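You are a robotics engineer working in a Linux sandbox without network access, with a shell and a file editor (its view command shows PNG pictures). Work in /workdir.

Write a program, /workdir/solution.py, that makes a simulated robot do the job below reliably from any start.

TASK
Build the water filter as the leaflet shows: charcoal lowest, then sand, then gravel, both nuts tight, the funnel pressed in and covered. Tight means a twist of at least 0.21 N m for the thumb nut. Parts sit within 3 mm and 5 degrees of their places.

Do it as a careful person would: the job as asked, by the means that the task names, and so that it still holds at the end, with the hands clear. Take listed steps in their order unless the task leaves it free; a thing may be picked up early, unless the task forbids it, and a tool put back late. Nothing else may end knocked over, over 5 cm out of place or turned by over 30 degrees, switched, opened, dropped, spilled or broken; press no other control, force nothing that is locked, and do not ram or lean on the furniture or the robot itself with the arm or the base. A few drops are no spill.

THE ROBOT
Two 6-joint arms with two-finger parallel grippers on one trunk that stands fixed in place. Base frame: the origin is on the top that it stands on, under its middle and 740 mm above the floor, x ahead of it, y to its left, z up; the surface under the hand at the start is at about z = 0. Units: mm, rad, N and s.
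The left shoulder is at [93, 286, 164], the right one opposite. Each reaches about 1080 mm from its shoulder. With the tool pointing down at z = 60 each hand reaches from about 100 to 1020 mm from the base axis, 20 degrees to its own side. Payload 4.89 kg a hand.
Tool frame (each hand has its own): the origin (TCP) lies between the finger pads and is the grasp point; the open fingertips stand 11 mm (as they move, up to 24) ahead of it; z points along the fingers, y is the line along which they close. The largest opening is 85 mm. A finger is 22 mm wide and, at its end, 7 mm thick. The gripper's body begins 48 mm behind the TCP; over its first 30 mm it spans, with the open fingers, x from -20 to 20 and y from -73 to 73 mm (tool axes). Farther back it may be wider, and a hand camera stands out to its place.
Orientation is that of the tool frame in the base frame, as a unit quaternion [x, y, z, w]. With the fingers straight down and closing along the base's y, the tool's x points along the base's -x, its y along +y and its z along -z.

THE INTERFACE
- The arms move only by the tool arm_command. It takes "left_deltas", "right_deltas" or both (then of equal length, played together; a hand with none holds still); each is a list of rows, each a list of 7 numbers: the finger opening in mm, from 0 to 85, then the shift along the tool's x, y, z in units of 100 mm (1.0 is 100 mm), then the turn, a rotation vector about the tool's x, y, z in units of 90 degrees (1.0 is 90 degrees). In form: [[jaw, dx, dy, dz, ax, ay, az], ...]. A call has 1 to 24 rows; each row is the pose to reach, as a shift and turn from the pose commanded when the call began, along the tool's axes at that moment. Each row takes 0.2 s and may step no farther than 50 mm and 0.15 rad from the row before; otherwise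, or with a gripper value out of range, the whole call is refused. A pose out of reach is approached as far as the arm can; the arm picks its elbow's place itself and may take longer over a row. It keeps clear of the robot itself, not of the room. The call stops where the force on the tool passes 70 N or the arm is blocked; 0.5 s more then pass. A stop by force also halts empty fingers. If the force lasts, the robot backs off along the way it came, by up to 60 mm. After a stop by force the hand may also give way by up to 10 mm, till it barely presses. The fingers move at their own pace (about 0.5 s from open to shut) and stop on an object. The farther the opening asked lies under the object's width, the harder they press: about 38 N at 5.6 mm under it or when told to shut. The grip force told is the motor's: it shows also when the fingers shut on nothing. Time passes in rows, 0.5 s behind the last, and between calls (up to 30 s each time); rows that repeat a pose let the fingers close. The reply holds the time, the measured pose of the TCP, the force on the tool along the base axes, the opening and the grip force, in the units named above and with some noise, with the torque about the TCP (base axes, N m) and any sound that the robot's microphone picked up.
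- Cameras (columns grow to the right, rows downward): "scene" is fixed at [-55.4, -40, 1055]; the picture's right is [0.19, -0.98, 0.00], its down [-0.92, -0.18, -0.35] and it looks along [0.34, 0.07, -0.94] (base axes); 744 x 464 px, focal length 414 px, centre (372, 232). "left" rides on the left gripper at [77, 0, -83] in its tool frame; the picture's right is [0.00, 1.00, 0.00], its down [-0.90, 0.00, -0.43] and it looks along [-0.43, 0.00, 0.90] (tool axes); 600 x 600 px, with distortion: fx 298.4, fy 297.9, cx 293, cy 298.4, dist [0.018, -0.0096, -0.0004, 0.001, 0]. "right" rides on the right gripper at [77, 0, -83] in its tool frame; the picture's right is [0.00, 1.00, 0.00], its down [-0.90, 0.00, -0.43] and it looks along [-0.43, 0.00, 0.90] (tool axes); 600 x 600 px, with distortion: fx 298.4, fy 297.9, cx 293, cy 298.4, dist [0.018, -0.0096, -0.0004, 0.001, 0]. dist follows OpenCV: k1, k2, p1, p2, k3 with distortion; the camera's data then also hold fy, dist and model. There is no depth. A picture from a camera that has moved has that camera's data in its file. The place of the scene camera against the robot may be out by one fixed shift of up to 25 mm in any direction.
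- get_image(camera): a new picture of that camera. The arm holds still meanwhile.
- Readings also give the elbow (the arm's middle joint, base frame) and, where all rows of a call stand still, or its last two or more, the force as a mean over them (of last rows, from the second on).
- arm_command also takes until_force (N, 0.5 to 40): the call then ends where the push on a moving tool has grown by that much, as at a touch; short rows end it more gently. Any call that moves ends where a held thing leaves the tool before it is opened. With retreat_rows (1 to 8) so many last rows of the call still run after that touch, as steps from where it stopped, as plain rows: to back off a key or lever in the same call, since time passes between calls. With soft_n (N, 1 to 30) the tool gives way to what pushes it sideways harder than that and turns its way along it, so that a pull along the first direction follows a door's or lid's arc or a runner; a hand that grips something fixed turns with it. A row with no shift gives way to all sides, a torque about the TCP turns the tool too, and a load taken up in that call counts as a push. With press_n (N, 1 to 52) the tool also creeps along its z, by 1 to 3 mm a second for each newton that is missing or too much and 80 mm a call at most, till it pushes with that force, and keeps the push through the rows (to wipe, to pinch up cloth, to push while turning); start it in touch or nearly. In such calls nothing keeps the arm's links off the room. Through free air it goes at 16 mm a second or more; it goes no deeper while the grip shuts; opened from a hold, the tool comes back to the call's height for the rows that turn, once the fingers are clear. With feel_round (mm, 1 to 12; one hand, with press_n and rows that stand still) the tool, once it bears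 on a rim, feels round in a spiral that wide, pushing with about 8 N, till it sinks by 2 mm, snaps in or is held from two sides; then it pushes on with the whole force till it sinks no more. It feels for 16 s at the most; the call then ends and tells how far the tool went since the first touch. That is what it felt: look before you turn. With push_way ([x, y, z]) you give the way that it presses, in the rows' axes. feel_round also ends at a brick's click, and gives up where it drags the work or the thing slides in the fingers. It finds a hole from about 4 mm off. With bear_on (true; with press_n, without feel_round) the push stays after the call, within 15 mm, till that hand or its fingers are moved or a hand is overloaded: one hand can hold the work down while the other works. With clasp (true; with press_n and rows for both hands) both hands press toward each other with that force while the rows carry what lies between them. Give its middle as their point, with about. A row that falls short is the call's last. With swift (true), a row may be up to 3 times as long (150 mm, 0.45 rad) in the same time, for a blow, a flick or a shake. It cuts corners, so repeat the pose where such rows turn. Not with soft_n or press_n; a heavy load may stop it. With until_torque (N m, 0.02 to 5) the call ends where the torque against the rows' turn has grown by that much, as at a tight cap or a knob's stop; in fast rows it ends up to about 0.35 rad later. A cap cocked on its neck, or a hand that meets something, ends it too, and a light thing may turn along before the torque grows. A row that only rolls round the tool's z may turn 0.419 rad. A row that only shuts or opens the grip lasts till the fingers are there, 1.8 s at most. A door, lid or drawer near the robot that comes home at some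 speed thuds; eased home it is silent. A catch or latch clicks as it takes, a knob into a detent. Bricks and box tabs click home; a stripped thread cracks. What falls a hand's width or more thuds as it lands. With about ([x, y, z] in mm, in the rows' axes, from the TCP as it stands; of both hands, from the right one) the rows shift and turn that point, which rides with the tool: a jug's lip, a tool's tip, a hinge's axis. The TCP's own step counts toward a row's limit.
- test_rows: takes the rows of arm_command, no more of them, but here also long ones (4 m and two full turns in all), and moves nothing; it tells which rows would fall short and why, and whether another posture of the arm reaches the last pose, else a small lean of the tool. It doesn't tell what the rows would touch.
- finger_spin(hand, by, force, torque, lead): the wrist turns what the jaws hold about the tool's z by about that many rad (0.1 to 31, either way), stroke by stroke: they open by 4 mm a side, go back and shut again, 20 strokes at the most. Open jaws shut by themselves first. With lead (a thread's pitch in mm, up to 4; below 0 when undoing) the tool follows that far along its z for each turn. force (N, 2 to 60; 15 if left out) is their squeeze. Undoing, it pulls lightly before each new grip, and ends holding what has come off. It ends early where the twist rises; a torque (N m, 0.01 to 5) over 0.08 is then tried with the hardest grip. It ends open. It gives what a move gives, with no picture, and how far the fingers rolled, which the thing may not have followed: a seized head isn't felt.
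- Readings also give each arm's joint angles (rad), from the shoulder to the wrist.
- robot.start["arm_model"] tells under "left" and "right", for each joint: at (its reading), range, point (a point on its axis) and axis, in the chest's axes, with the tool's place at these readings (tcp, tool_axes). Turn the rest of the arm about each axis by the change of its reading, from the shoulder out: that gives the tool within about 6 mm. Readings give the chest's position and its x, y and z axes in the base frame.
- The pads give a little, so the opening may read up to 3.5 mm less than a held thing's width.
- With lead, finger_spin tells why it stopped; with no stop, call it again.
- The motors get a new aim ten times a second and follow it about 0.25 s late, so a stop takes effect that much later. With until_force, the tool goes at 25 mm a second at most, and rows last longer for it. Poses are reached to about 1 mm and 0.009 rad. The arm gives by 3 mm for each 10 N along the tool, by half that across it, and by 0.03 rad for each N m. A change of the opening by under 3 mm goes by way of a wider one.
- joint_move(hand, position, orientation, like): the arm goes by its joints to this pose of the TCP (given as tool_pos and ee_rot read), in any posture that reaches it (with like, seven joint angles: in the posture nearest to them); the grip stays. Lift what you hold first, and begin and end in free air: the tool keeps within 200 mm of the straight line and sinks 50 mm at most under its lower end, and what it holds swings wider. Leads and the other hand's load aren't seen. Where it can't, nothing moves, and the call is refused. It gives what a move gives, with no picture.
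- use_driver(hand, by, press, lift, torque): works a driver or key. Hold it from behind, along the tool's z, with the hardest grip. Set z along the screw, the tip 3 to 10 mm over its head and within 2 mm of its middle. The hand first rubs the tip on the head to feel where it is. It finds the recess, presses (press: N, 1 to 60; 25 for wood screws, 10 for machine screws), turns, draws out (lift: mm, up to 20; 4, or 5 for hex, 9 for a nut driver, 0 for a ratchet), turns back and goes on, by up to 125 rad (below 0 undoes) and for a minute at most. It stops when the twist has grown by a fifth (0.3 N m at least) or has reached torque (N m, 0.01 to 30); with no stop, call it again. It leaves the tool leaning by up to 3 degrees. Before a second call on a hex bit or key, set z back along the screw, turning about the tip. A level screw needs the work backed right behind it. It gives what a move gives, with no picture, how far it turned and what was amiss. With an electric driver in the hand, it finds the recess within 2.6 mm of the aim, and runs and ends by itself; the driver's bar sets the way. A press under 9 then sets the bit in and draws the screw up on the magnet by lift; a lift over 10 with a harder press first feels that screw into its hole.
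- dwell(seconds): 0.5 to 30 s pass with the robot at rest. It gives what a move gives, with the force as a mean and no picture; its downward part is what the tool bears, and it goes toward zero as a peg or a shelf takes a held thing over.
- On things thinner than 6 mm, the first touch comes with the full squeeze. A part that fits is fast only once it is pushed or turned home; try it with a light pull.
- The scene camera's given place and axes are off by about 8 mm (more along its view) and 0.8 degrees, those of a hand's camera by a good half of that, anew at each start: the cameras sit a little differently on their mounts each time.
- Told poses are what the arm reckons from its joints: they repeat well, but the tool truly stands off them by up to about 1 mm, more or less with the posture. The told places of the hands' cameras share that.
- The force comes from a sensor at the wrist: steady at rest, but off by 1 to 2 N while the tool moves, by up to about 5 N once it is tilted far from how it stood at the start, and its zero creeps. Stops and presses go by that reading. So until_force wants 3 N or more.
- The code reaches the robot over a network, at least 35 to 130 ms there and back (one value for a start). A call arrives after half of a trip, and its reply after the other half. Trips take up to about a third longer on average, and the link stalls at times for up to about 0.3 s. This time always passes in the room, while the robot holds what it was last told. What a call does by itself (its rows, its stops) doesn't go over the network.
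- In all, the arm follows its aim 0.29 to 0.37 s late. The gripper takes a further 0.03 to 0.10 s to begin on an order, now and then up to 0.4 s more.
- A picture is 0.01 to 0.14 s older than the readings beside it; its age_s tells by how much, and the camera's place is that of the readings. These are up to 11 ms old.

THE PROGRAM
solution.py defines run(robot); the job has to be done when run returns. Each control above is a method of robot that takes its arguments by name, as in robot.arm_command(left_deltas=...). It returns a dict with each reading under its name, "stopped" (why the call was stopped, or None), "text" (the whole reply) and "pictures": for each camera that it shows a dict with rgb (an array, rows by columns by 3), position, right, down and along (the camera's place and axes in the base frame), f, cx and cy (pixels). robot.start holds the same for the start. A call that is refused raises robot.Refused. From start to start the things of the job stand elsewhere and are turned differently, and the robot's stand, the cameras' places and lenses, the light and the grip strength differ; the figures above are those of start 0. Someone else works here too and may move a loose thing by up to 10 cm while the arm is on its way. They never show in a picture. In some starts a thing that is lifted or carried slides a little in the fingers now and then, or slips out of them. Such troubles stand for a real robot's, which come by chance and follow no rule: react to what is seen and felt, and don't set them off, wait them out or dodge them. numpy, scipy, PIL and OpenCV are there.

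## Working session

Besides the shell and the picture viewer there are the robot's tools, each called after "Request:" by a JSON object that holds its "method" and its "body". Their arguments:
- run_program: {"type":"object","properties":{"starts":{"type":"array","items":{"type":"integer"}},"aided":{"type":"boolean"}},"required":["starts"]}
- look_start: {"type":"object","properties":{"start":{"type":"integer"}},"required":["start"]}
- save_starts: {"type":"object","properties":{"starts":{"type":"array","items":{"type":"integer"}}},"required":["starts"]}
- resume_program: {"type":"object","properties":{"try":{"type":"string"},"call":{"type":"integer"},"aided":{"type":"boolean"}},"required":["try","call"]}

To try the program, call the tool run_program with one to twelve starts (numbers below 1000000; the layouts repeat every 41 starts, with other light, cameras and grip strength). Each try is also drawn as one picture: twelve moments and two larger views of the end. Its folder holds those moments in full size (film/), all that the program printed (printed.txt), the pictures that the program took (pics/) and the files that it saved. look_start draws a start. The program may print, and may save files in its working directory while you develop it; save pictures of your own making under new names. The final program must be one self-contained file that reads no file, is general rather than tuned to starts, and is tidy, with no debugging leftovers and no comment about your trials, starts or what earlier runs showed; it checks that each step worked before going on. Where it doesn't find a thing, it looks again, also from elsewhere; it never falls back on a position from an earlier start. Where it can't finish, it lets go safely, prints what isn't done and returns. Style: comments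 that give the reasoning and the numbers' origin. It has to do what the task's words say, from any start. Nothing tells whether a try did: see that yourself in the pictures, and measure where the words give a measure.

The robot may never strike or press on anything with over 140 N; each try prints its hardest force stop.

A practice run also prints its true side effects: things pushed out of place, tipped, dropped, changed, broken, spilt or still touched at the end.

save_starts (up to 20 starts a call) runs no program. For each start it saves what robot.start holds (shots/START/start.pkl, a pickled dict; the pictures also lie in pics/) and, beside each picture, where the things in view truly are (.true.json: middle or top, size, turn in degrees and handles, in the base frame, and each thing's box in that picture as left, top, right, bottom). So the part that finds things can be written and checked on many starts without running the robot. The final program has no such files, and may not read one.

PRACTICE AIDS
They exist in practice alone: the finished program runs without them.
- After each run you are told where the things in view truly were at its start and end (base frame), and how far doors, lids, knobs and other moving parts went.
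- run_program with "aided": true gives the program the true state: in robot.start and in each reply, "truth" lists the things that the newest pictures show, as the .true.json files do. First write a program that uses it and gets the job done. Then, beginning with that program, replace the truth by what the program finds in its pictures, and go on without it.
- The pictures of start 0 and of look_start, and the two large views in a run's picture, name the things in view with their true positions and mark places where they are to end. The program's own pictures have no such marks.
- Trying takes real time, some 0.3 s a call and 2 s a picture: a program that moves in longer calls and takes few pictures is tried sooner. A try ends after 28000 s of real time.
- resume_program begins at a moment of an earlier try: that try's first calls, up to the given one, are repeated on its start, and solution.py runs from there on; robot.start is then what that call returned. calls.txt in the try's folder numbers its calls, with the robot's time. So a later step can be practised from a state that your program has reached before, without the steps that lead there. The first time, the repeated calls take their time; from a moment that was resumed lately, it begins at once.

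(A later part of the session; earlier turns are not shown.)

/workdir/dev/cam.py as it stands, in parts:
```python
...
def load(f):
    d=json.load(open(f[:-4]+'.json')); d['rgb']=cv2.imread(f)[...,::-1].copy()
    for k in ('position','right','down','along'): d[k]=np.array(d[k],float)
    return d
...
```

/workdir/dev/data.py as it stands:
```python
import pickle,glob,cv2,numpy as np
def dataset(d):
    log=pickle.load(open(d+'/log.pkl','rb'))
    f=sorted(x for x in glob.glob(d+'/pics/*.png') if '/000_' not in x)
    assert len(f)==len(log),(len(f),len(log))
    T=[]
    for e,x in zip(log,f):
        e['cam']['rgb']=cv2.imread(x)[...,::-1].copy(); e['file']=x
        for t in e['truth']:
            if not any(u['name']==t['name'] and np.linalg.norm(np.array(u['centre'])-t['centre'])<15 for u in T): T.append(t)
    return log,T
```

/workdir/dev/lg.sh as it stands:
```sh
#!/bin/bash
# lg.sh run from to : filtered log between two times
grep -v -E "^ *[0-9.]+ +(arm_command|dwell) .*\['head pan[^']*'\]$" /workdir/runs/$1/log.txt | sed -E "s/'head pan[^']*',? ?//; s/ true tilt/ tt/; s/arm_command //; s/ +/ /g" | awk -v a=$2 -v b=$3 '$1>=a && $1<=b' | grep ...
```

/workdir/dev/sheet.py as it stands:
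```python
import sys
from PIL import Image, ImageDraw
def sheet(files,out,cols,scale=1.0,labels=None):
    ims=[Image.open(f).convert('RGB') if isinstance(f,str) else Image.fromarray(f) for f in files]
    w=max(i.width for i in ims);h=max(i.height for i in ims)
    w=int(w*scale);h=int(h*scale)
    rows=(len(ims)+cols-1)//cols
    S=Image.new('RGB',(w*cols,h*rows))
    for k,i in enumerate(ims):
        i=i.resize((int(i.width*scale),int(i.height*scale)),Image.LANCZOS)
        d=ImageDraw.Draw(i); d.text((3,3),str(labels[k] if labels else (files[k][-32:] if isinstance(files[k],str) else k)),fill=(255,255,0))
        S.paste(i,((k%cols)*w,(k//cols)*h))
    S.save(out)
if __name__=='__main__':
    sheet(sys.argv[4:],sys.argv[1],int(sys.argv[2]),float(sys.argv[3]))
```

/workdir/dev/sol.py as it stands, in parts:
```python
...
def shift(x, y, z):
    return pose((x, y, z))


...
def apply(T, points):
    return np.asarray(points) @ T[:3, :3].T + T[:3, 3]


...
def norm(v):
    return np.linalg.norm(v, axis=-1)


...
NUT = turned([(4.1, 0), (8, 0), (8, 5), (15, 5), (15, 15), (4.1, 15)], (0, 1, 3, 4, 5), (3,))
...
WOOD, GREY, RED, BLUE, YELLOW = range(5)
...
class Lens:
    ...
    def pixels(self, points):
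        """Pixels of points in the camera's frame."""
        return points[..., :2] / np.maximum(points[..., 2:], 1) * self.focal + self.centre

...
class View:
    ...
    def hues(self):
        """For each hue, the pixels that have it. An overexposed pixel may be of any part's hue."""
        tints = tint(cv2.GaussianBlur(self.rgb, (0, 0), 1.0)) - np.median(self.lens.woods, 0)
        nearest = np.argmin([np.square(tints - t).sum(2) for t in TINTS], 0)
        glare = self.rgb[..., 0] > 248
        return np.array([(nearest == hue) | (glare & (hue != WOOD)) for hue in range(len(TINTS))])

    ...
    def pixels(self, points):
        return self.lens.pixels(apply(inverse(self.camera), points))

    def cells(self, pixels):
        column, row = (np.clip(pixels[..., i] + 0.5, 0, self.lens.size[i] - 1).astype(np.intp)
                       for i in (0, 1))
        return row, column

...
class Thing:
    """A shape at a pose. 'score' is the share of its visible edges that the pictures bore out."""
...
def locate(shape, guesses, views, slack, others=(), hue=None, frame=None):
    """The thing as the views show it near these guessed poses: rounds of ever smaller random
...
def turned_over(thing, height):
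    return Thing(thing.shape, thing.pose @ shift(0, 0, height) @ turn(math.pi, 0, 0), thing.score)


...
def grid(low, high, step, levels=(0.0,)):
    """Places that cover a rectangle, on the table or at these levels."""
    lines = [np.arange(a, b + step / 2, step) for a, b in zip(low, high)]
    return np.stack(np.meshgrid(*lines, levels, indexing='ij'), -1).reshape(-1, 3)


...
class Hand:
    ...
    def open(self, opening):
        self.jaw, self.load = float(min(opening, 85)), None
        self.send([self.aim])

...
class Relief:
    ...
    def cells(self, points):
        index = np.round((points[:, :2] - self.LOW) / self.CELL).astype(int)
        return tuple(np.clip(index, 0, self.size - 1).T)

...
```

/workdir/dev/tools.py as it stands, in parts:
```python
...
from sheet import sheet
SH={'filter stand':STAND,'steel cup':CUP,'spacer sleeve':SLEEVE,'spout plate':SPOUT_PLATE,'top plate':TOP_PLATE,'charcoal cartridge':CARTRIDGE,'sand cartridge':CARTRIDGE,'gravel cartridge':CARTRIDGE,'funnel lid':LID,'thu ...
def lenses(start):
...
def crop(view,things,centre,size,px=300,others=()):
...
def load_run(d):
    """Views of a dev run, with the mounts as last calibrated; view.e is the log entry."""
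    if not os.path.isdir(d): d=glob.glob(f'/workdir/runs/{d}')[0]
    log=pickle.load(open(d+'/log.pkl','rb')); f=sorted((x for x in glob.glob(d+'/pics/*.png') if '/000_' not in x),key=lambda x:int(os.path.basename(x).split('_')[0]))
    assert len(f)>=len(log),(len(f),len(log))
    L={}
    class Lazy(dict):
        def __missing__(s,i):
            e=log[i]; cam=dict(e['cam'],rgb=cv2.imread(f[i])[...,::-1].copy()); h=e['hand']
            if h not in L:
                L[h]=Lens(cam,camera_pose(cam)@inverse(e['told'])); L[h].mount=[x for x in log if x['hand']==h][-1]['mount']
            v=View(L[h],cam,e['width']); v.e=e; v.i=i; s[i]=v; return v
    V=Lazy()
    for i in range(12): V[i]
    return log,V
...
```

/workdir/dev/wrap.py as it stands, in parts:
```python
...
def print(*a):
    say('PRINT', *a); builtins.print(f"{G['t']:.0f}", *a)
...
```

```bash
cd /workdir; dev/lg.sh 028_start64 0 400 200 | head -70; ls shots | wc -l; ls shots/23 shots/23/pics
```

```text
 12.9 survey:cup pic 0
 94.7 calibrate cpu 42 [array([-1.8, 0.3, -2.2]), array([-1. , -1.9, -9.4])]
 94.7 stand 0.75 at [ 212.5 -109.7 111.7] tilt 0.1 | err [ 0.5 -0.7 0.7] tt 0 dyaw 0.5
 94.7 stock cpu 72 stand 0.75 at [ 212.5 -109.7 111.5] tilt 0.0 | err [ 0.5 -0.7 0.5] tt 0 dyaw 0.5
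 94.7 sand 0.71 at [347.1 12.3 21.4] tilt 0.0 | err [ 0.1 -0.7 -0.6] tt 0
 94.7 top plate 0.81 at [112.1 -60.1 9.3] tilt 0.4 | err [ 0.1 -1.1 -0.7] tt 0 dyaw 0.5
 94.7 funnel 0.68 at [322. 131.7 31.6] tilt 0.0 | err [ 0. -1.3 0.6] tt 0
 94.7 first nut 0.71 at [ 311.1 -363.6 7.5] tilt 0.0 | err [ 1.1 -0.6 -0.5] tt 0
 94.7 second nut 0.56 at [ 156.3 -356.3 7.5] tilt 0.0 | err [ 1.3 -1.3 -0.5] tt 0
 94.7 charcoal 0.69 at [ 490.9 -382.3 21.4] tilt 0.0 | err [ 0.9 -0.3 -0.6] tt 0
 94.7 gravel 0.64 at [ 196.6 -242.5 21.4] tilt 0.0 | err [ 0.6 -0.5 -0.6] tt 0
 94.7 spout plate 0.75 at [172.9 253.9 16. ] tilt 3.6 | err [-1.1 -1.1 -1. ] tt 4 dyaw -0.2
 94.7 first sleeve 0.57 at [294.8 290.3 59.2] tilt 0.0 | err [-0.2 -0.7 0.2] tt 0
 94.7 second sleeve 0.56 at [314.1 244.4 59.6] tilt 0.0 | err [ 0.1 -0.6 0.6] tt 0
 94.7 lid 0.50 at [ 17.9 -267.7 13.5] tilt 0.0 | err [-0.1 -0.7 -0.5] tt 0
 94.7 cup 0.70 at [ 370.2 -116.5 26. ] tilt 0.0 | err [ 0.2 -0.5 0. ] tt 0
 94.7 grasp:cup pic 12
 94.7 grip right w 54 spin 30 lean 0 tool lean 0 risk 0.0 prospect 26 bite 26.0 cpu 0.5 
 137.1 hover cup 0.64 at [ 370.6 -116.1 26. ] tilt 0.0 | err [ 0.6 -0.1 0. ] tt 0 moved [-0.5 0.2 -0. ] [ 0. 0. -0.]
 141.7 {'until_force': 4} [370.3, -116.1, 68.2] F [-0.2, -0.1, 1.0] w 68.0 ['stopped in row 13 (right hand): TOUCH']
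 145.2 PRINT cup: the fingers did not get hold of it
 145.2 survey:cup pic 13
 228.0 stand 0.75 at [ 212.5 -109.7 111.8] tilt 0.1 | err [ 0.5 -0.7 0.8] tt 0 dyaw 0.5
 228.0 cands cup [(0.87, [333.0, -62.0, 26.0], 0)]
 228.0 stock cpu 14 stand 0.75 at [ 212.5 -109.7 111.5] tilt 0.0 | err [ 0.5 -0.7 0.5] tt 0 dyaw 0.5
 228.0 cup 0.67 at [332.5 -61.6 26. ] tilt 0.0 | err [ 0.5 -0.6 0. ] tt 0
 228.0 grasp:cup pic 25
 228.0 grip left w 54 spin -60 lean 0 tool lean 0 risk 0.0 prospect 26 bite 26.0 cpu 0.8 
 256.3 hover cup 0.56 at [331.9 -61.5 26. ] tilt 0.0 | err [-0.1 -0.5 0. ] tt 0 moved [ 0.4 -0.4 -0. ] [ 0. -0. -0.]
 264.4 shut 53.5 32.5 [332.2 -61.5 46.4] F [-0.5 -0.4 1.3]
 266.6 lifted, weight 1.2
 266.6 insert:cup pic 26
 266.6 route 298 to [ 212.5 -109.7 297.5] cpu 0.1
 271.6 load cup 0.47 at [ 212.6 -110.1 276.8] tilt 0.2 | err [-0.4 -1.1 -0.2] tt 0 moved [ 0.6 -0.7 0. ] [ 0. -0. 0.]
 271.6 slid? cup 0.50 at [ 212.9 -110.1 275.6] tilt 0.8 | err [-0.1 -1.1 -1.4] tt 0 moved [-0.2 0.2 1.2] [ 0. 0.6 -0. ]
 271.6 stand 0.70 at [ 211.8 -109.5 111.7] tilt 0.1 | err [-0.2 -0.5 0.7] tt 0 dyaw 0.5
 271.6 weight 1.2
 284.9 load cup 0.56 at [ 211.9 -109.9 52.6] tilt 0.2 | err [-0.1 -0.9 -0.4] tt 0 moved [0. 0.2 0. ] [ 0. -0. -0.]
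 284.9 slid? cup 0.59 at [ 212.3 -110.5 51. ] tilt 0.5 | err [ 0.3 -1.5 -2. ] tt 0 moved [-0.7 -0.2 1.6] [0. 0.3 0. ]
 284.9 stand 0.66 at [ 211.8 -109.6 110.9] tilt 0.0 | err [-0.2 -0.6 -0.1] tt 0 dyaw 0.5
 284.9 weight 1.0
 289.1 {'until_force': 4} [212.8, -110.3, 58.5] F [1.3, 0.2, 1.2] w 53.5 ['stopped in row 7 (left hand): TOUCH']
 289.1 lower True height 0.5
 291.8 inspect:cup pic 28
 293.0 stand 0.65 at [ 211.8 -109.3 110.8] tilt 0.0 | err [-0.2 -0.3 -0.2] tt 0 dyaw 0.5
 293.0 off [ 0. -0.9 -0.9] cup 0.69 at [ 211.8 -110.2 36.4] tilt 1.2 | err [-0.2 -0.2 -1.6] tt 0
 293.0 grasp:spout plate pic 29
 293.0 grip right w 24 spin -45 lean 0 tool lean 4 risk 0.0 prospect 26 bite 5.6 cpu 0.5 
 318.7 {} [599.7, -504.6, 388.9] F [-0.2, 0.5, -0.1] w 37.6 ['stopped in row 11 (right hand): the force on the tool passed its limit at 70 N (the readings are from after the stop)']
 318.7 PRINT spout plate: stopped in row 11 (right hand): the force on the tool passed its limit at 70 N (the readings are from after the stop); the commanded pose is now the measured one
 318.7 survey:spout plate pic 29
40
shots/23:
pics
start.pkl

shots/23/pics:
000_left.json
000_left.png
000_left.true.json
000_right.json
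000_right.png
000_right.true.json
000_scene.json
000_scene.png
000_scene.true.json
```

View /workdir/runs/028_start64/film.png

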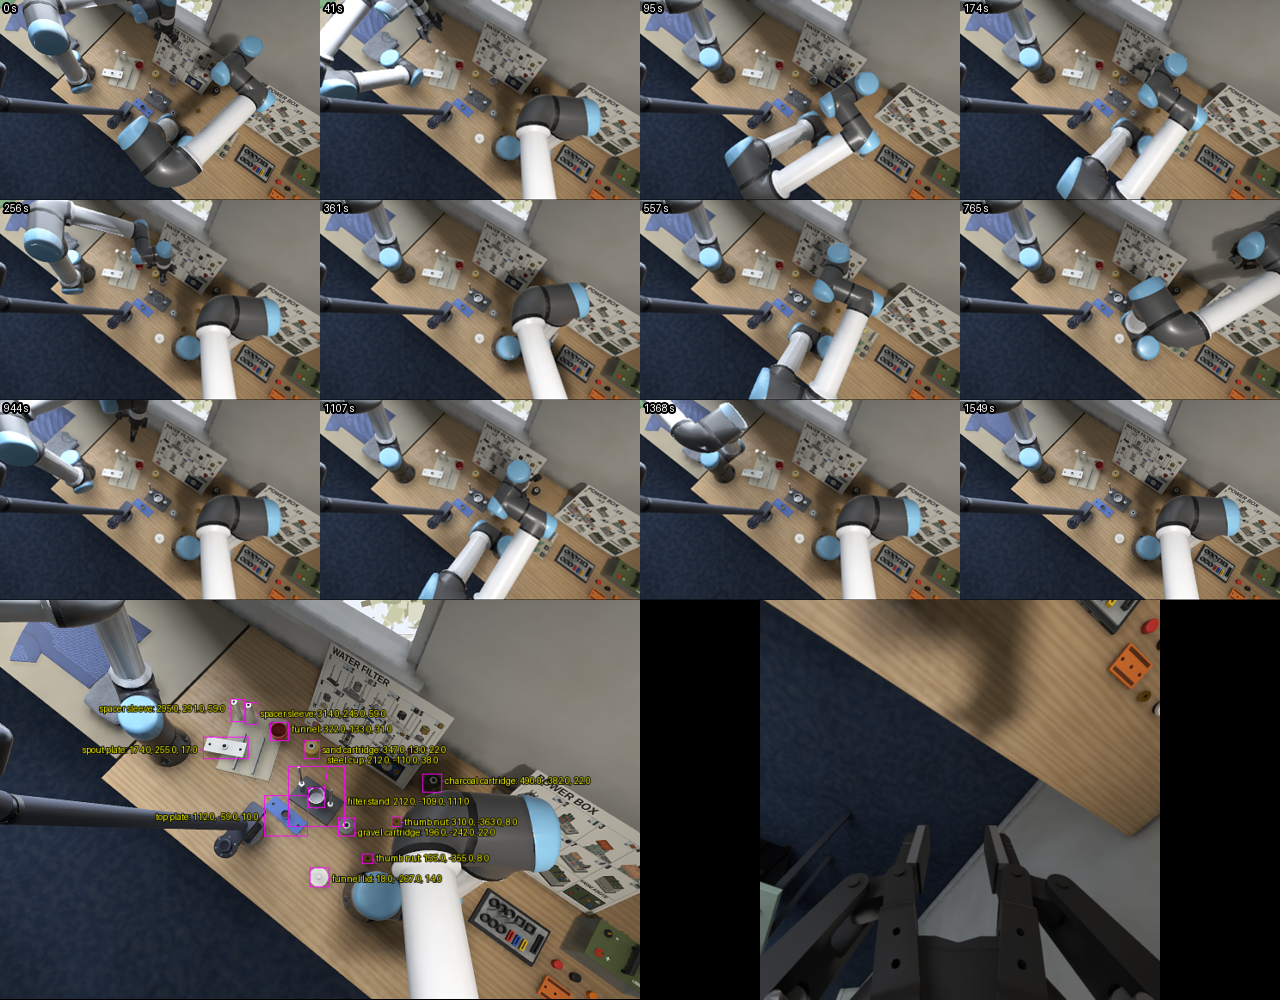

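```bash
cd /workdir/dev; cat > t60.py <<'E'
from tools import *
rows=[]
for s in range(40):
    d=pickle.load(open(f'/workdir/shots/{s}/start.pkl','rb'))
    T={}
    for c in ('scene','left','right'):
        j=json.load(open(f'/workdir/shots/{s}/pics/000_{c}.true.json'))
        j=j if isinstance(j,list) else j.get('things',j)
        for t in j: T.setdefault(t['name'],t)
    lf=T.get('leaflet')
    print(s,np.round(d['left_tool_pos']),np.round(d['right_tool_pos']),lf and lf['centre'],lf and lf.get('yaw'), np.round(d['pictures']['scene']['position']), [ (k,v['centre']) for k,v in T.items() if 'fuse' in k][:1])
E
OMP_NUM_THREADS=1 python3 t60.py
```

```text
0 [671. 433. 254.] [ 535. -168.  354.] [564.0, -10.0, 133.0] -90.0 [ -55.  -40. 1055.] [('red fuse', [347.0, -390.0, 23.0])]
1 [592. 305. 359.] [ 647. -202.  275.] [615.0, 28.0, 133.0] -91.0 [ 29. 817. 688.] [('red fuse', [397.0, -390.0, 23.0])]
2 [676. 439. 266.] [ 551. -102.  342.] [614.0, -10.0, 133.0] -90.0 [  64.  -25. 1009.] []
3 [472. 302. 315.] [555. -82. 342.] [556.0, 51.0, 133.0] -87.0 [-84.  11. 811.] []
4 [637. 390. 299.] [ 535. -169.  251.] [566.0, 20.0, 133.0] -90.0 [  17.  -56. 1075.] [('red fuse', [347.0, -390.0, 23.0])]
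5 [618. 355. 264.] [ 540. -154.  328.] [611.0, 35.0, 133.0] -88.0 [  93. -156.  999.] [('red fuse', [397.0, -390.0, 23.0])]
6 [520. 339. 259.] [ 550. -112.  325.] [549.0, -15.0, 133.0] -91.0 [ -47.   73. 1039.] []
7 [473.  39. 296.] [ 504. -460.  303.] [552.0, -70.0, 133.0] -87.0 [ -14.   55. 1008.] [('blue fuse', [347.0, -476.0, 23.0])]
8 [552. 320. 334.] [ 527. -191.  268.] [614.0, -10.0, 133.0] -90.0 [  86. -150. 1076.] [('red fuse', [397.0, -390.0, 23.0])]
9 [588. 258. 311.] [ 624. -228.  274.] [588.0, -16.0, 133.0] -88.0 [  49. -698.  481.] [('red fuse', [397.0, -390.0, 23.0])]
10 [530. 395. 341.] [555. -83. 343.] [610.0, 60.0, 133.0] -91.0 [ -82.  -33. 1046.] [('red fuse', [397.0, -340.0, 23.0])]
11 [559. 266. 289.] [ 536. -165.  343.] [610.0, 42.0, 133.0] -92.0 [  37. -132. 1013.] [('red fuse', [397.0, -390.0, 23.0])]
12 [556.  71. 330.] [ 567. -491.  318.] [606.0, -146.0, 133.0] -87.0 [  36.  104. 1094.] [('red fuse', [397.0, -490.0, 23.0])]
13 [651. 359. 291.] [ 595. -213.  320.] [612.0, 29.0, 133.0] -89.0 [  84.   74. 1062.] [('red fuse', [397.0, -390.0, 23.0])]
14 [644. 244. 275.] [ 601. -426.  323.] None None [  78.   15. 1020.] [('red fuse', [397.0, -490.0, 23.0])]
15 [574. 322. 290.] [ 545. -134.  289.] [614.0, -10.0, 133.0] -90.0 [  43. -140. 1001.] [('red fuse', [397.0, -390.0, 23.0])]
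16 [538. 502. 254.] [475.   6. 271.] [614.0, 90.0, 133.0] -90.0 [  -3.  -38. 1112.] [('red fuse', [397.0, -290.0, 23.0])]
17 [544. 137. 340.] [ 635. -473.  251.] [541.0, -39.0, 133.0] -91.0 [-1.000e+00 -2.800e+01  1.091e+03] []
18 [518. 216. 326.] [ 514. -226.  352.] [614.0, -10.0, 133.0] -90.0 [ 35. 139. 961.] [('red fuse', [397.0, -390.0, 23.0])]
19 [524. 199. 332.] [ 543. -293.  336.] [614.0, -10.0, 133.0] -90.0 [ 104.    6. 1028.] [('red fuse', [397.0, -390.0, 23.0])]
20 [541. 251. 294.] [ 513. -282.  272.] [572.0, 9.0, 133.0] -90.0 [  12. -217. 1040.] [('red fuse', [347.0, -390.0, 23.0])]
21 [535. 168. 352.] [ 515. -222.  315.] [553.0, 92.0, 133.0] -87.0 [   6.   58. 1135.] [('red fuse', [347.0, -340.0, 23.0])]
22 [554.  93. 260.] [ 597. -535.  263.] [549.0, -13.0, 133.0] -92.0 [-89.  29. 810.] [('blue fuse', [347.0, -476.0, 23.0])]
23 [630.  90. 250.] [ 565. -513.  276.] [514.0, -110.0, 133.0] -90.0 [ -48. -138. 1136.] []
24 [605. 494. 332.] [558. -58. 304.] [615.0, 106.0, 133.0] -91.0 [  97.   -8. 1064.] [('red fuse', [397.0, -290.0, 23.0])]
25 [521. 207. 265.] [ 609. -241.  347.] [603.0, -27.0, 133.0] -90.0 [  39.   94. 1033.] [('red fuse', [397.0, -440.0, 23.0])]
26 [513. 228. 356.] [ 567. -285.  358.] [623.0, -62.0, 133.0] -90.0 [  30.   17. 1046.] [('red fuse', [397.0, -440.0, 23.0])]
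27 [622. 453. 344.] [553. -93. 260.] [608.0, 9.0, 133.0] -90.0 [  37. -109. 1117.] [('red fuse', [397.0, -390.0, 23.0])]
28 [582. 234. 308.] [ 543. -255.  280.] [614.0, -110.0, 133.0] -90.0 [ -46.   27. 1087.] [('red fuse', [397.0, -490.0, 23.0])]
29 [626. 430. 336.] [466. -91. 352.] [611.0, 3.0, 133.0] -91.0 [ -49. -751.  439.] [('red fuse', [397.0, -390.0, 23.0])]
30 [590. 268. 273.] [ 542. -144.  295.] [601.0, -78.0, 133.0] -89.0 [  24. -741.  399.] [('red fuse', [397.0, -390.0, 23.0])]
31 [516. 220. 332.] [ 626. -303.  336.] [617.0, -52.0, 133.0] -89.0 [  -4. -793.  438.] [('red fuse', [397.0, -440.0, 23.0])]
32 [587. 318. 259.] [ 538. -162.  317.] [608.0, 9.0, 133.0] -89.0 [  29.   71. 1081.] [('red fuse', [397.0, -390.0, 23.0])]
33 [624. 207. 294.] [ 478. -294.  358.] [615.0, -125.0, 133.0] -89.0 [  76.  -76. 1071.] [('red fuse', [397.0, -490.0, 23.0])]
34 [543. 140. 358.] [ 608. -309.  318.] [618.0, -60.0, 133.0] -89.0 [  34.   46. 1036.] [('red fuse', [397.0, -440.0, 23.0])]
35 [495. 265. 335.] [ 544. -140.  357.] [607.0, -2.0, 133.0] -89.0 [ -12.   51. 1096.] [('red fuse', [397.0, -390.0, 23.0])]
36 [516. 602. 341.] [559. -42. 264.] [607.0, 95.0, 133.0] -90.0 [-103. -152. 1399.] [('red fuse', [397.0, -290.0, 23.0])]
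37 [550. 298. 274.] [554. -82. 358.] [606.0, -22.0, 133.0] -91.0 [123. 729. 620.] []
38 [540. 153. 312.] [ 521. -210.  272.] [601.0, -110.0, 133.0] -92.0 [ 16.   2. 968.] [('red fuse', [397.0, -490.0, 23.0])]
39 [579. 276. 353.] [ 575. -322.  330.] None None [  90. -174. 1009.] [('red fuse', [397.0, -390.0, 23.0])]
```

```bash
cd /workdir/dev; grep -n "passed its limit" ../runs/028_start64/log.txt | grep -v PRINT | cut -c1-150 | head -14; head -c 1500 ../runs/028_start64/calls.txt; cat > t61.py <<'E'
from tools import *
import sys
for run in sys.argv[1:]:
    log,V=load_run(run)
    views=[V[i] for i in range(12)]
    P=grid((500,-720),(860,760),10); n=np.zeros(len(P))
    for v in views:
        wood=cv2.erode((v.hues[WOOD]&v.clear).astype(np.uint8),np.ones((3,3),np.uint8))
        n+=wood[v.cells(v.pixels(P))]>0
    n=n.reshape(37,-1)
    T={t['name']:t['centre'] for e in log[:12] for t in e['truth']}
    print(run,T.get('leaflet'),T.get('red fuse'),'\n  ',' '.join(f'{500+10*i}:{int((r>0).sum())}/{int((r>1).sum())}' for i,r in enumerate(n) if i>8))
E
OMP_NUM_THREADS=1 python3 t61.py 028_start64 028_start47 028_start42 028_start44 028_start45 028_start49 028_start50
```

```text
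49: 318.7     arm_command {} [599.7, -504.6, 388.9] F [-0.2, 0.5, -0.1] w 37.6  ['stopped in row 11 (right hand): the force on the tool passed its lim
57: 429.8     arm_command {} [600.6, -500.4, 390.7] F [-1.2, -1.2, 0.1] w 38.3  ['stopped in row 11 (right hand): the force on the tool passed its lim
65: 543.1     arm_command {} [599.0, -510.1, 391.6] F [-4.4, -0.3, -1.7] w 38.0  ['stopped in row 11 (right hand): the force on the tool passed its li
73: 655.2     arm_command {} [601.8, -497.5, 393.0] F [-0.7, 0.3, 0.7] w 38.0  ['stopped in row 11 (right hand): the force on the tool passed its limi
81: 765.0     arm_command {} [599.6, -506.7, 392.3] F [-3.8, -0.7, -1.6] w 38.0  ['stopped in row 11 (right hand): the force on the tool passed its li
89: 875.8     arm_command {} [597.4, -520.7, 393.8] F [-2.7, -0.6, 0.8] w 38.3  ['stopped in row 11 (right hand): the force on the tool passed its lim
97: 987.2     arm_command {} [599.9, -503.3, 391.4] F [-2.5, -2.3, 0.7] w 38.3  ['stopped in row 11 (right hand): the force on the tool passed its lim
105:1097.6     arm_command {} [600.5, -503.7, 390.1] F [-3.6, 0.6, -1.1] w 38.3  ['stopped in row 11 (right hand): the force on the tool passed its li
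113:1208.1     arm_command {} [601.6, -502.2, 390.3] F [-6.8, 0.3, 2.3] w 38.0  ['stopped in row 11 (right hand): the force on the tool passed its lim
121:1318.4     arm_command {} [601.0, -503.7, 391.3] F [-1.8, 0.5, 0.0] w 38.0  ['stopped in row 11 (right hand): the force on the tool passed its lim
129:1428.5     arm_command {} [598.6, -514.4, 393.5] F [-1.0, 0.1, -0.7] w 38.0  ['stopped in row 11 (right hand): the force on the tool passed its li
137:1540.1     arm_command {} [601.3, -496.6, 391.8] F [-1.2, -0.2, -0.6] w 38.0  ['stopped in row 12 (right hand): the force on the tool passed its l
1 3.8 s arm_command
2 5.9 s arm_command
3 6.1 s test_rows
4 11.1 s arm_command
5 12.9 s arm_command
6 13.1 s test_rows
7 17.9 s arm_command
8 19.7 s arm_command
9 20.9 s dwell
10 21.1 s get_image
11 21.3 s test_rows
12 25.1 s arm_command
13 26.3 s dwell
14 26.4 s get_image
15 26.6 s test_rows
16 29.8 s arm_command
17 31.1 s dwell
18 31.2 s get_image
19 31.4 s test_rows
20 34.2 s arm_command
21 35.4 s dwell
22 35.5 s get_image
23 35.8 s test_rows
24 41.0 s arm_command
25 42.2 s dwell
26 42.3 s get_image
27 42.5 s test_rows
28 45.3 s arm_command
29 46.5 s dwell
30 46.6 s get_image
31 46.9 s test_rows
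32 52.5 s arm_command
33 54.3 s arm_command
34 54.5 s test_rows
35 60.2 s arm_command
36 65.4 s arm_command
37 67.8 s arm_command
38 69.0 s dwell
39 69.2 s get_image
40 69.4 s test_rows
41 73.2 s arm_command
42 74.4 s dwell
43 74.5 s get_image
44 74.7 s test_rows
45 77.9 s arm_command
46 79.2 s dwell
47 79.3 s get_image
48 79.5 s test_rows
49 82.3 s arm_command
50 83.5 s dwell
51 83.7 s get_image
52 83.9 s test_rows
53 89.1 s arm_command
54 90.3 s dwell
55 90.5 s get_image
56 90.6 s test_rows
57 93.4 s arm_command
58 94.7 s dwell
59 94.8 s get_image
60 124.9 s test_rows
61 126.1 s arm_command
62 131.9 s arm_command
63 135.9 s arm_command
64 137.1 s dwell
65 137.2 s get_image
66 138.4 s arm_command
67 141.7 s arm_command
68 142.7 s arm_command
69 143.7 s arm_command
70 145.2 s arm_command
71 145.6 s test_rows
72 147.5 s arm_command
73 152.9 s arm_command
74 154.2 s dwell
75 154.3 s 028_start64 [514.0, -110.0, 133.0] [297.0, -490.0, 23.0] 
   590:69/68 600:68/67 610:69/67 620:91/85 630:90/83 640:0/0 650:0/0 660:1/0 670:0/0 680:0/0 690:0/0 700:0/0 710:0/0 720:0/0 730:0/0 740:0/0 750:0/0 760:0/0 770:0/0 780:0/0 790:0/0 800:0/0 810:0/0 820:0/0 830:0/0 840:0/0 850:0/0 860:0/0
028_start47 [549.0, -15.0, 133.0] [347.0, -390.0, 23.0] 
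   590:74/69 600:72/69 610:71/67 620:71/67 630:71/67 640:69/66 650:75/71 660:82/78 670:91/83 680:89/79 690:0/0 700:0/0 710:0/0 720:0/0 730:1/0 740:1/0 750:0/0 760:0/0 770:0/0 780:0/0 790:0/0 800:0/0 810:0/0 820:0/0 830:0/0 840:0/0 850:0/0 860:0/0
028_start42 [614.0, 21.0, 133.0] [397.0, -390.0, 23.0] 
   590:71/68 600:69/68 610:70/66 620:71/66 630:73/67 640:76/66 650:76/68 660:74/67 670:65/63 680:65/60 690:67/54 700:64/47 710:71/51 720:85/57 730:79/45 740:0/0 750:0/0 760:0/0 770:0/0 780:0/0 790:0/0 800:0/0 810:0/0 820:0/0 830:0/0 840:0/0 850:0/0 860:0/0
028_start44 [556.0, 51.0, 133.0] [347.0, -340.0, 23.0] 
   590:71/64 600:72/64 610:69/63 620:73/63 630:67/62 640:67/62 650:76/65 660:77/66 670:87/79 680:85/76 690:0/0 700:0/0 710:0/0 720:0/0 730:0/0 740:0/0 750:0/0 760:0/0 770:0/0 780:0/0 790:0/0 800:0/0 810:0/0 820:0/0 830:0/0 840:0/0 850:0/0 860:0/0
028_start45 [566.0, 20.0, 133.0] [347.0, -390.0, 23.0] 
   590:76/68 600:72/67 610:73/67 620:69/67 630:71/66 640:67/66 650:67/65 660:68/65 670:90/81 680:89/75 690:0/0 700:0/0 710:0/0 720:0/0 730:0/0 740:0/0 750:0/0 760:0/0 770:0/0 780:0/0 790:0/0 800:0/0 810:0/0 820:0/0 830:0/0 840:0/0 850:0/0 860:0/0
028_start49 [614.0, -10.0, 133.0] [397.0, -390.0, 23.0] 
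   590:66/64 600:64/64 610:66/63 620:68/62 630:70/64 640:71/65 650:78/64 660:77/66 670:68/66 680:65/59 690:66/53 700:65/49 710:64/48 720:83/58 730:85/54 740:0/0 750:0/0 760:0/0 770:0/0 780:0/0 790:0/0 800:0/0 810:0/0 820:0/0 830:0/0 840:0/0 850:0/0 860:0/0
028_start50 [588.0, -16.0, 133.0] [397.0, -390.0, 23.0] 
   590:67/61 600:70/62 610:75/64 620:74/67 630:73/66 640:71/65 650:69/65 660:66/65 670:65/60 680:64/55 690:72/54 700:77/61 710:77/59 720:84/50 730:84/40 740:0/0 750:0/0 760:0/0 770:1/0 780:1/0 790:0/0 800:0/0 810:0/0 820:1/0 830:0/0 840:0/0 850:0/0 860:0/0
```

```bash
cd /workdir; grep -n -B1 -A6 "^NUT\|^LID\|^FUNNEL" src/20_shapes.py; dev/lg.sh 028_start55 700 1500 170 | grep -v "stand 0\.\|weight\|route" | head -70
```

```text
165-SLEEVE = turned([(4.4, 0), (9.5, 0), (9.5, 108.3), (4.4, 108.3)], (0, 1, 2, 3), (1,), step=9.0)
166:NUT = turned([(4.1, 0), (8, 0), (8, 5), (15, 5), (15, 15), (4.1, 15)], (0, 1, 3, 4, 5), (3,))
167:FUNNEL = turned([(7.5, 0), (12, 0), (12, 9), (15.5, 9), (15.5, 12), (29, 32), (29, 52), (25.7, 52),
168-                 (25.7, 33), (7.5, 12)], (1, 3, 5, 6, 7), (1, 4, 5))
169:LID = turned([(0, 0), (25, 0), (25, 7.3), (29.5, 7.3), (29.5, 10.7), (7.7, 10.7), (7.7, 27), (0, 27)],
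170-             (1, 3, 4, 6), (5,))
171-
172-
173-def plate(bottom, bosses, edges):
174-    top = bottom + SLAB
175-    slab = Box((-72, -27, bottom), (72, 27, top))
 702.5 hover top plate 0.68 at [295. 113. 24.8] tilt 9.5 | err [-1. 2. -0.2] tt 10 dyaw -0.4 moved [-0.2 0.1 0. ] [0. 0. 0.]
 710.6 {'until_force': 4} [292.8, 110.9, 44.7] F [0.8, -0.1, 0.2] w 46.4 ['stopped in row 12 (left hand): TOUCH']
 712.7 shut 32.8 26.9 [292.7 110.8 46.8] F [ 0. -0.2 -0.2]
 715.0 insert:top plate pic 55
 721.8 load top plate 0.50 at [384.6 -68.1 259.1] tilt 0.6 | err [-0.4 1.9 -1.9] tt 0 dyaw -0.7 moved [1.2 2.2 0. ] [-0. -1. 0.2]
 721.8 slid? top plate 0.61 at [384.1 -68.7 260.5] tilt 0.5 | err [-0.9 1.3 -0.5] tt 0 dyaw -0.4 moved [ 0.2 -0.8 -1.4] [ 0. 1.2 -0.3]
 725.7 load top plate 0.58 at [383.7 -68.2 239.5] tilt 0.8 | err [-0.3 1.8 -0.5] tt 0 dyaw -0.6 moved [0.1 0.1 0. ] [-0. -0.8 0.1]
 725.7 slid? top plate 0.59 at [383.7 -68.2 239.5] tilt 0.3 | err [-0.3 1.8 -0.5] tt 0 dyaw -0.5 moved [-0. -0.1 0. ] [-0. 0.6 -0.1]
 728.9 {'until_force': 4} [385.3, -71.8, 254.5] F [0.1, 0.3, 0.4] w 32.8 ['stopped in row 5 (left hand): TOUCH']
 731.2 {'press_n': 8} [385.3, -72.0, 254.5] F [-1.0, 1.5, 9.3] w 32.8 []
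 738.0 {'press_n': 8, 'feel_round': 4} [387.1, -71.5, 228.1] F [1.3, -0.2, 0.3] w 32.8 ['the left tool went since the first touch: [1.7, 0.3, -26.4]', 'stopped in row 8 (
 740.0 lower True height 0.6
 742.6 inspect:top plate pic 57
 743.8 off [ 0.8 -0.4 0.1] top plate 0.64 at [385.4 -69.6 205.8] tilt 0.6 | err [-0.6 1.4 -0.2] tt 0 dyaw 0.5
 743.8 grasp:first nut pic 58
 743.8 grip right w 30 spin 30 lean 0 tool lean 0 risk 0.0 prospect 26 bite 11.0 cpu 1.0 
 769.6 hover first nut 0.64 at [ 340.5 -198.5 7.5] tilt 0.0 | err [-0.5 0.5 -0.5] tt 0 moved [-0.4 -0.5 0. ] [-0. 0. -0.]
 777.2 shut 29.6 24.4 [ 341. -198.5 28.2] F [ 0.3 -0.7 0.7]
 779.5 insert:first nut pic 59
 783.8 {} [381.9, -16.0, 278.5] F [0.0, -0.6, -0.1] w 19.9 ['heard: thud', 'stopped in row 14 (right hand): the held thing left the tool']
 784.9 PRINT first nut: it left the fingers
 784.9 survey:first nut pic 59
 865.0 cands first nut [(0.83, [351.0, -205.0, 8.0], 0)]
 865.0 first nut 0.63 at [ 351.5 -204.5 7.5] tilt 0.0 | err [-0.5 0.5 -0.5] tt 180
 865.0 grasp:first nut pic 71
 865.0 grip right w 30 spin 15 lean 0 tool lean 0 risk 0.0 prospect 26 bite 11.0 cpu 1.0 
 892.0 hover first nut 0.44 at [ 350.8 -204.7 7.5] tilt 0.0 | err [-1.2 0.3 -0.5] tt 180 moved [0.7 0. 0. ] [ 0. 0. -0.]
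 900.4 shut 29.2 27.7 [ 350.7 -204.9 27.6] F [ 0.2 -0.6 0.5]
 902.5 insert:first nut pic 72
 908.5 load first nut 0.15 at [383.8 -12.1 256.9] tilt 0.4 | err [-1.2 -0.1 -0.1] tt 180 moved [-0.3 0.7 0. ] [ 0. -0. -0.]
 908.5 slid? first nut 0.44 at [385.8 -9.8 250. ] tilt 4.2 | err [ 0.8 2.2 -7. ] tt 180 moved [-3. 0.1 6.9] [ 0. -4.6 0. ]
 908.5 set_down:first nut pic 73
 908.5 next right w 30 spin 30 lean 0 tool lean 0 risk 0.0 prospect 26 bite 11.0 cpu 1.1 [270. 0.]
 921.1 {'until_force': 4} [269.0, -1.8, 28.7] F [-0.1, -0.5, 0.6] w 29.2 ['stopped in row 14 (right hand): TOUCH']
 923.7 grasp:first nut pic 73
 923.7 grip right w 30 spin 30 lean 0 tool lean 0 risk 0.0 prospect 26 bite 11.0 cpu 1.2 
 929.2 hover first nut 0.42 at [266.9 -2.3 7.5] tilt 0.0 | err [-1.1 -0.3 -0.5] tt 180 moved [3.8 0.6 0. ] [-0. 0. -0.]
 936.8 shut 30.0 23.9 [266.4 -2.9 28.4] F [-0.1 -0.6 1.2]
 939.0 insert:first nut pic 74
 944.0 load first nut 0.23 at [381.1 -13.9 258.7] tilt 0.5 | err [-2.9 -0.9 0.7] tt 180 moved [ 0.6 1.3 -0. ] [-0. -0. -0.]
 944.0 slid? first nut 0.45 at [384.8 -10.8 251. ] tilt 4.7 | err [ 0.8 2.2 -7. ] tt 180 moved [-4.9 -0.6 7.7] [-0. -5.1 -0. ]
 944.0 set_down:first nut pic 75
 944.0 next right w 30 spin 45 lean 0 tool lean 0 risk 0.0 prospect 26 bite 11.0 cpu 1.1 [270. 0.]
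 956.7 {'until_force': 4} [268.8, -2.6, 28.4] F [-0.3, -0.7, 1.3] w 30.0 ['stopped in row 14 (right hand): TOUCH']
 959.2 grasp:first nut pic 75
 959.2 grip right w 30 spin 45 lean 0 tool lean 0 risk 0.0 prospect 26 bite 11.0 cpu 1.1 
 964.1 hover first nut 0.45 at [267. -2.7 7.5] tilt 0.0 | err [-2. 0.3 -0.5] tt 180 moved [4. 0.1 0. ] [-0. 0. -0.]
 971.6 shut 29.2 22.9 [267.5 -3.2 28.9] F [-0.3 -1.3 0.8]
 973.9 insert:first nut pic 76
 978.9 load first nut 0.24 at [381.9 -14.1 259. ] tilt 0.5 | err [-2.1 -1.1 1. ] tt 180 moved [ 1.2 0.7 -0. ] [-0. -0. 0.]
 978.9 slid? first nut 0.43 at [385. -10.7 250.9] tilt 4.5 | err [ 1. 2.3 -7.1] tt 180 moved [-4.7 0. 8.1] [ 0. -5. 0.]
 978.9 set_down:first nut pic 77
 978.9 next right w 30 spin 45 lean 0 tool lean 0 risk 0.0 prospect 26 bite 11.0 cpu 1.1 [270. 0.]
 990.9 {'until_force': 4} [269.2, -2.1, 29.8] F [0.3, -1.3, 0.5] w 29.2 ['stopped in row 14 (right hand): TOUCH']
 993.5 grasp:first nut pic 77
 993.5 grip right w 30 spin 45 lean 0 tool lean 0 risk 0.0 prospect 26 bite 11.0 cpu 1.0 
 998.6 hover first nut 0.43 at [267.3 -2.8 7.5] tilt 0.0 | err [-1.7 0.2 -0.5] tt 180 moved [ 3.9 -0.2 0. ] [-0. 0. -0.]
1006.2 shut 29.2 21.8 [267.5 -3.5 27.8] F [-0.2 -1. 0.4]
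1008.6 insert:first nut pic 78
1013.5 load first nut 0.17 at [382.7 -12.8 258.5] tilt 0.6 | err [-1.3 0.2 -0.5] tt 180 moved [-1. 0.7 -0. ] [ 0. -0. -0.]
1013.5 slid? first nut 0.45 at [384.4 -10.8 251.4] tilt 4.0 | err [ 0.4 2.2 -7.6] tt 180 moved [-2.7 0.1 7.1] [ 0. -4.4 -0. ]
1013.5 set_down:first nut pic 79
1013.5 next right w 30 spin 45 lean 0 tool lean 0 risk 0.0 prospect 26 bite 11.0 cpu 1.0 [270. 0.]
1025.0 {'until_force': 4} [269.2, -2.2, 32.1] F [0.7, -0.4, 1.2] w 28.8 ['stopped in row 12 (right hand): TOUCH']
1027.6 grasp:first nut pic 79
1027.6 grip right w 30 spin 45 lean 0 tool lean 0 risk 0.0 prospect 26 bite 11.0 cpu 1.0 
1032.7 hover first nut 0.44 at [268. -2. 7.5] tilt 0.0 | err [-1. -0. -0.5] tt 180 moved [2.9 0. 0. ] [-0. 0. -0.]
1040.2 shut 28.8 24.7 [267.5 -2.7 27.9] F [-0.2 -1. 0.7]
1042.5 insert:first nut pic 80
1047.5 load first nut 0.17 at [382.4 -13.1 258.6] tilt 0.4 | err [-1.6 -0.1 -0.4] tt 180 moved [-0.7 0.8 -0. ] [ 0. -0. -0.]
```

```bash
cd /workdir/dev; cat > t62.py <<'E'
from tools import *
import sys
tiles=[]
for d in sorted(glob.glob('/workdir/runs/02[1-8]*')):
    if not os.path.exists(d+'/log.pkl'): continue
    try: log,V=load_run(d)
    except Exception as ex: print(d,ex); continue
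    for i,e in enumerate(log):
        if not (e['tag'].startswith('grasp') and 'nut' in e['tag']): continue
        v=V[i]
        T=[t for t in e['truth'] if t['name']=='thumb nut']
        if not T: continue
        t=min(T,key=lambda t:norm(np.subtract(t['centre'],apply(v.tool,np.array([0,0,100.])))))
        if norm(np.subtract(t['centre'],apply(v.tool,np.array([0,0,100.]))))>40 or 10<t['tilt']<170: continue
        up=shift(t['centre'][0],t['centre'][1],t['centre'][2]-8)
        out=[]
        for k,p in enumerate((up,turned_over(Thing(NUT,up),15).pose)):
            s=locate(NUT,[p],[v],(4,4,0,0,0,0)); out.append(s)
        print(os.path.basename(d),i,'tt',t['tilt'],'z',t['centre'][2],'up %.2f down %.2f  diff %.2f'%(out[0].score,out[1].score,out[0].score-out[1].score),np.round(out[0].middle-out[1].middle,1))
        if t['tilt']>90 and len(tiles)<4 or len(tiles) in (4,5,6,7) and t['tilt']<90:
            tiles+= [crop(v,[s],t['centre'],60,250) for s in out]
cv2.imwrite('/workdir/view/nut.png',np.vstack([np.hstack(tiles[:4]),np.hstack(tiles[4:8])])[...,::-1])
E
OMP_NUM_THREADS=1 python3 t62.py 2>&1 | awk '$4>90 || NR%4==0'
```

```text
021_start13 74 tt 0 z 8.0 up 0.54 down 0.34  diff 0.20 [-2.  -0.1 -0. ]
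021_start15 48 tt 0 z 8.0 up 0.60 down 0.46  diff 0.13 [-1.4 -0.9 -0. ]
021_start22 62 tt 0 z 8.0 up 0.62 down 0.39  diff 0.22 [ 0.4 -2.  -0. ]
022_start19 48 tt 0 z 8.0 up 0.56 down 0.38  diff 0.18 [-1.9 -0.  -0. ]
022_start24 96 tt 0 z 8.0 up 0.58 down 0.45  diff 0.13 [-1.5 -0.9 -0. ]
022_start26 44 tt 0 z 8.0 up 0.59 down 0.33  diff 0.26 [-0.7  0.1  0. ]
022_start29 68 tt 0 z 8.0 up 0.51 down 0.33  diff 0.18 [-0.6  2.1  0. ]
022_start57 70 tt 0 z 8.0 up 0.62 down 0.45  diff 0.17 [-0.7  1.9 -0. ]
023_start31 44 tt 0 z 8.0 up 0.64 down 0.45  diff 0.20 [-1.4 -0.9 -0. ]
023_start32 50 tt 0 z 8.0 up 0.55 down 0.36  diff 0.19 [-2.   0.1 -0. ]
023_start38 48 tt 0 z 8.0 up 0.62 down 0.45  diff 0.17 [-1.2 -1.5 -0. ]
023_start78 48 tt 0 z 8.0 up 0.63 down 0.44  diff 0.19 [-1.3 -1.4 -0. ]
028_start42 59 tt 0 z 8.0 up 0.69 down 0.40  diff 0.29 [-1.3 -1.3 -0. ]
028_start45 55 tt 0 z 8.0 up 0.59 down 0.39  diff 0.20 [-0.4  1.8 -0. ]
028_start47 50 tt 0 z 8.0 up 0.56 down 0.33  diff 0.22 [-2.3  0.2 -0. ]
028_start50 101 tt 0 z 8.0 up 0.68 down 0.42  diff 0.26 [-0.9 -3.5 -0. ]
028_start51 62 tt 180 z 8.0 up 0.33 down 0.54  diff -0.21 [-7.9 -1.4  0. ]
028_start51 75 tt 180 z 8.0 up 0.41 down 0.51  diff -0.10 [-3.1 -6.8  0. ]
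028_start53 61 tt 0 z 8.0 up 0.66 down 0.42  diff 0.24 [-1.8  0.6 -0. ]
028_start55 71 tt 180 z 8.0 up 0.43 down 0.61  diff -0.18 [-1.2 -0.3  0. ]
028_start55 73 tt 180 z 8.0 up 0.42 down 0.56  diff -0.14 [-1.1 -0.8 -0. ]
028_start55 75 tt 180 z 8.0 up 0.45 down 0.59  diff -0.14 [-1.  -0.9 -0. ]
028_start55 77 tt 180 z 8.0 up 0.43 down 0.57  diff -0.14 [-0.9 -0.9 -0. ]
028_start55 79 tt 180 z 8.0 up 0.44 down 0.59  diff -0.14 [-1.  -0.9 -0. ]
028_start55 81 tt 180 z 8.0 up 0.42 down 0.57  diff -0.15 [-1.  -0.9 -0. ]
028_start55 85 tt 180 z 8.0 up 0.44 down 0.58  diff -0.14 [-1.  -0.9 -0. ]
028_start55 101 tt 180 z 8.0 up 0.47 down 0.65  diff -0.18 [ 0.7 -3.3 -0. ]
028_start56 45 tt 0 z 8.0 up 0.62 down 0.48  diff 0.14 [-1.5 -0.9 -0. ]
```

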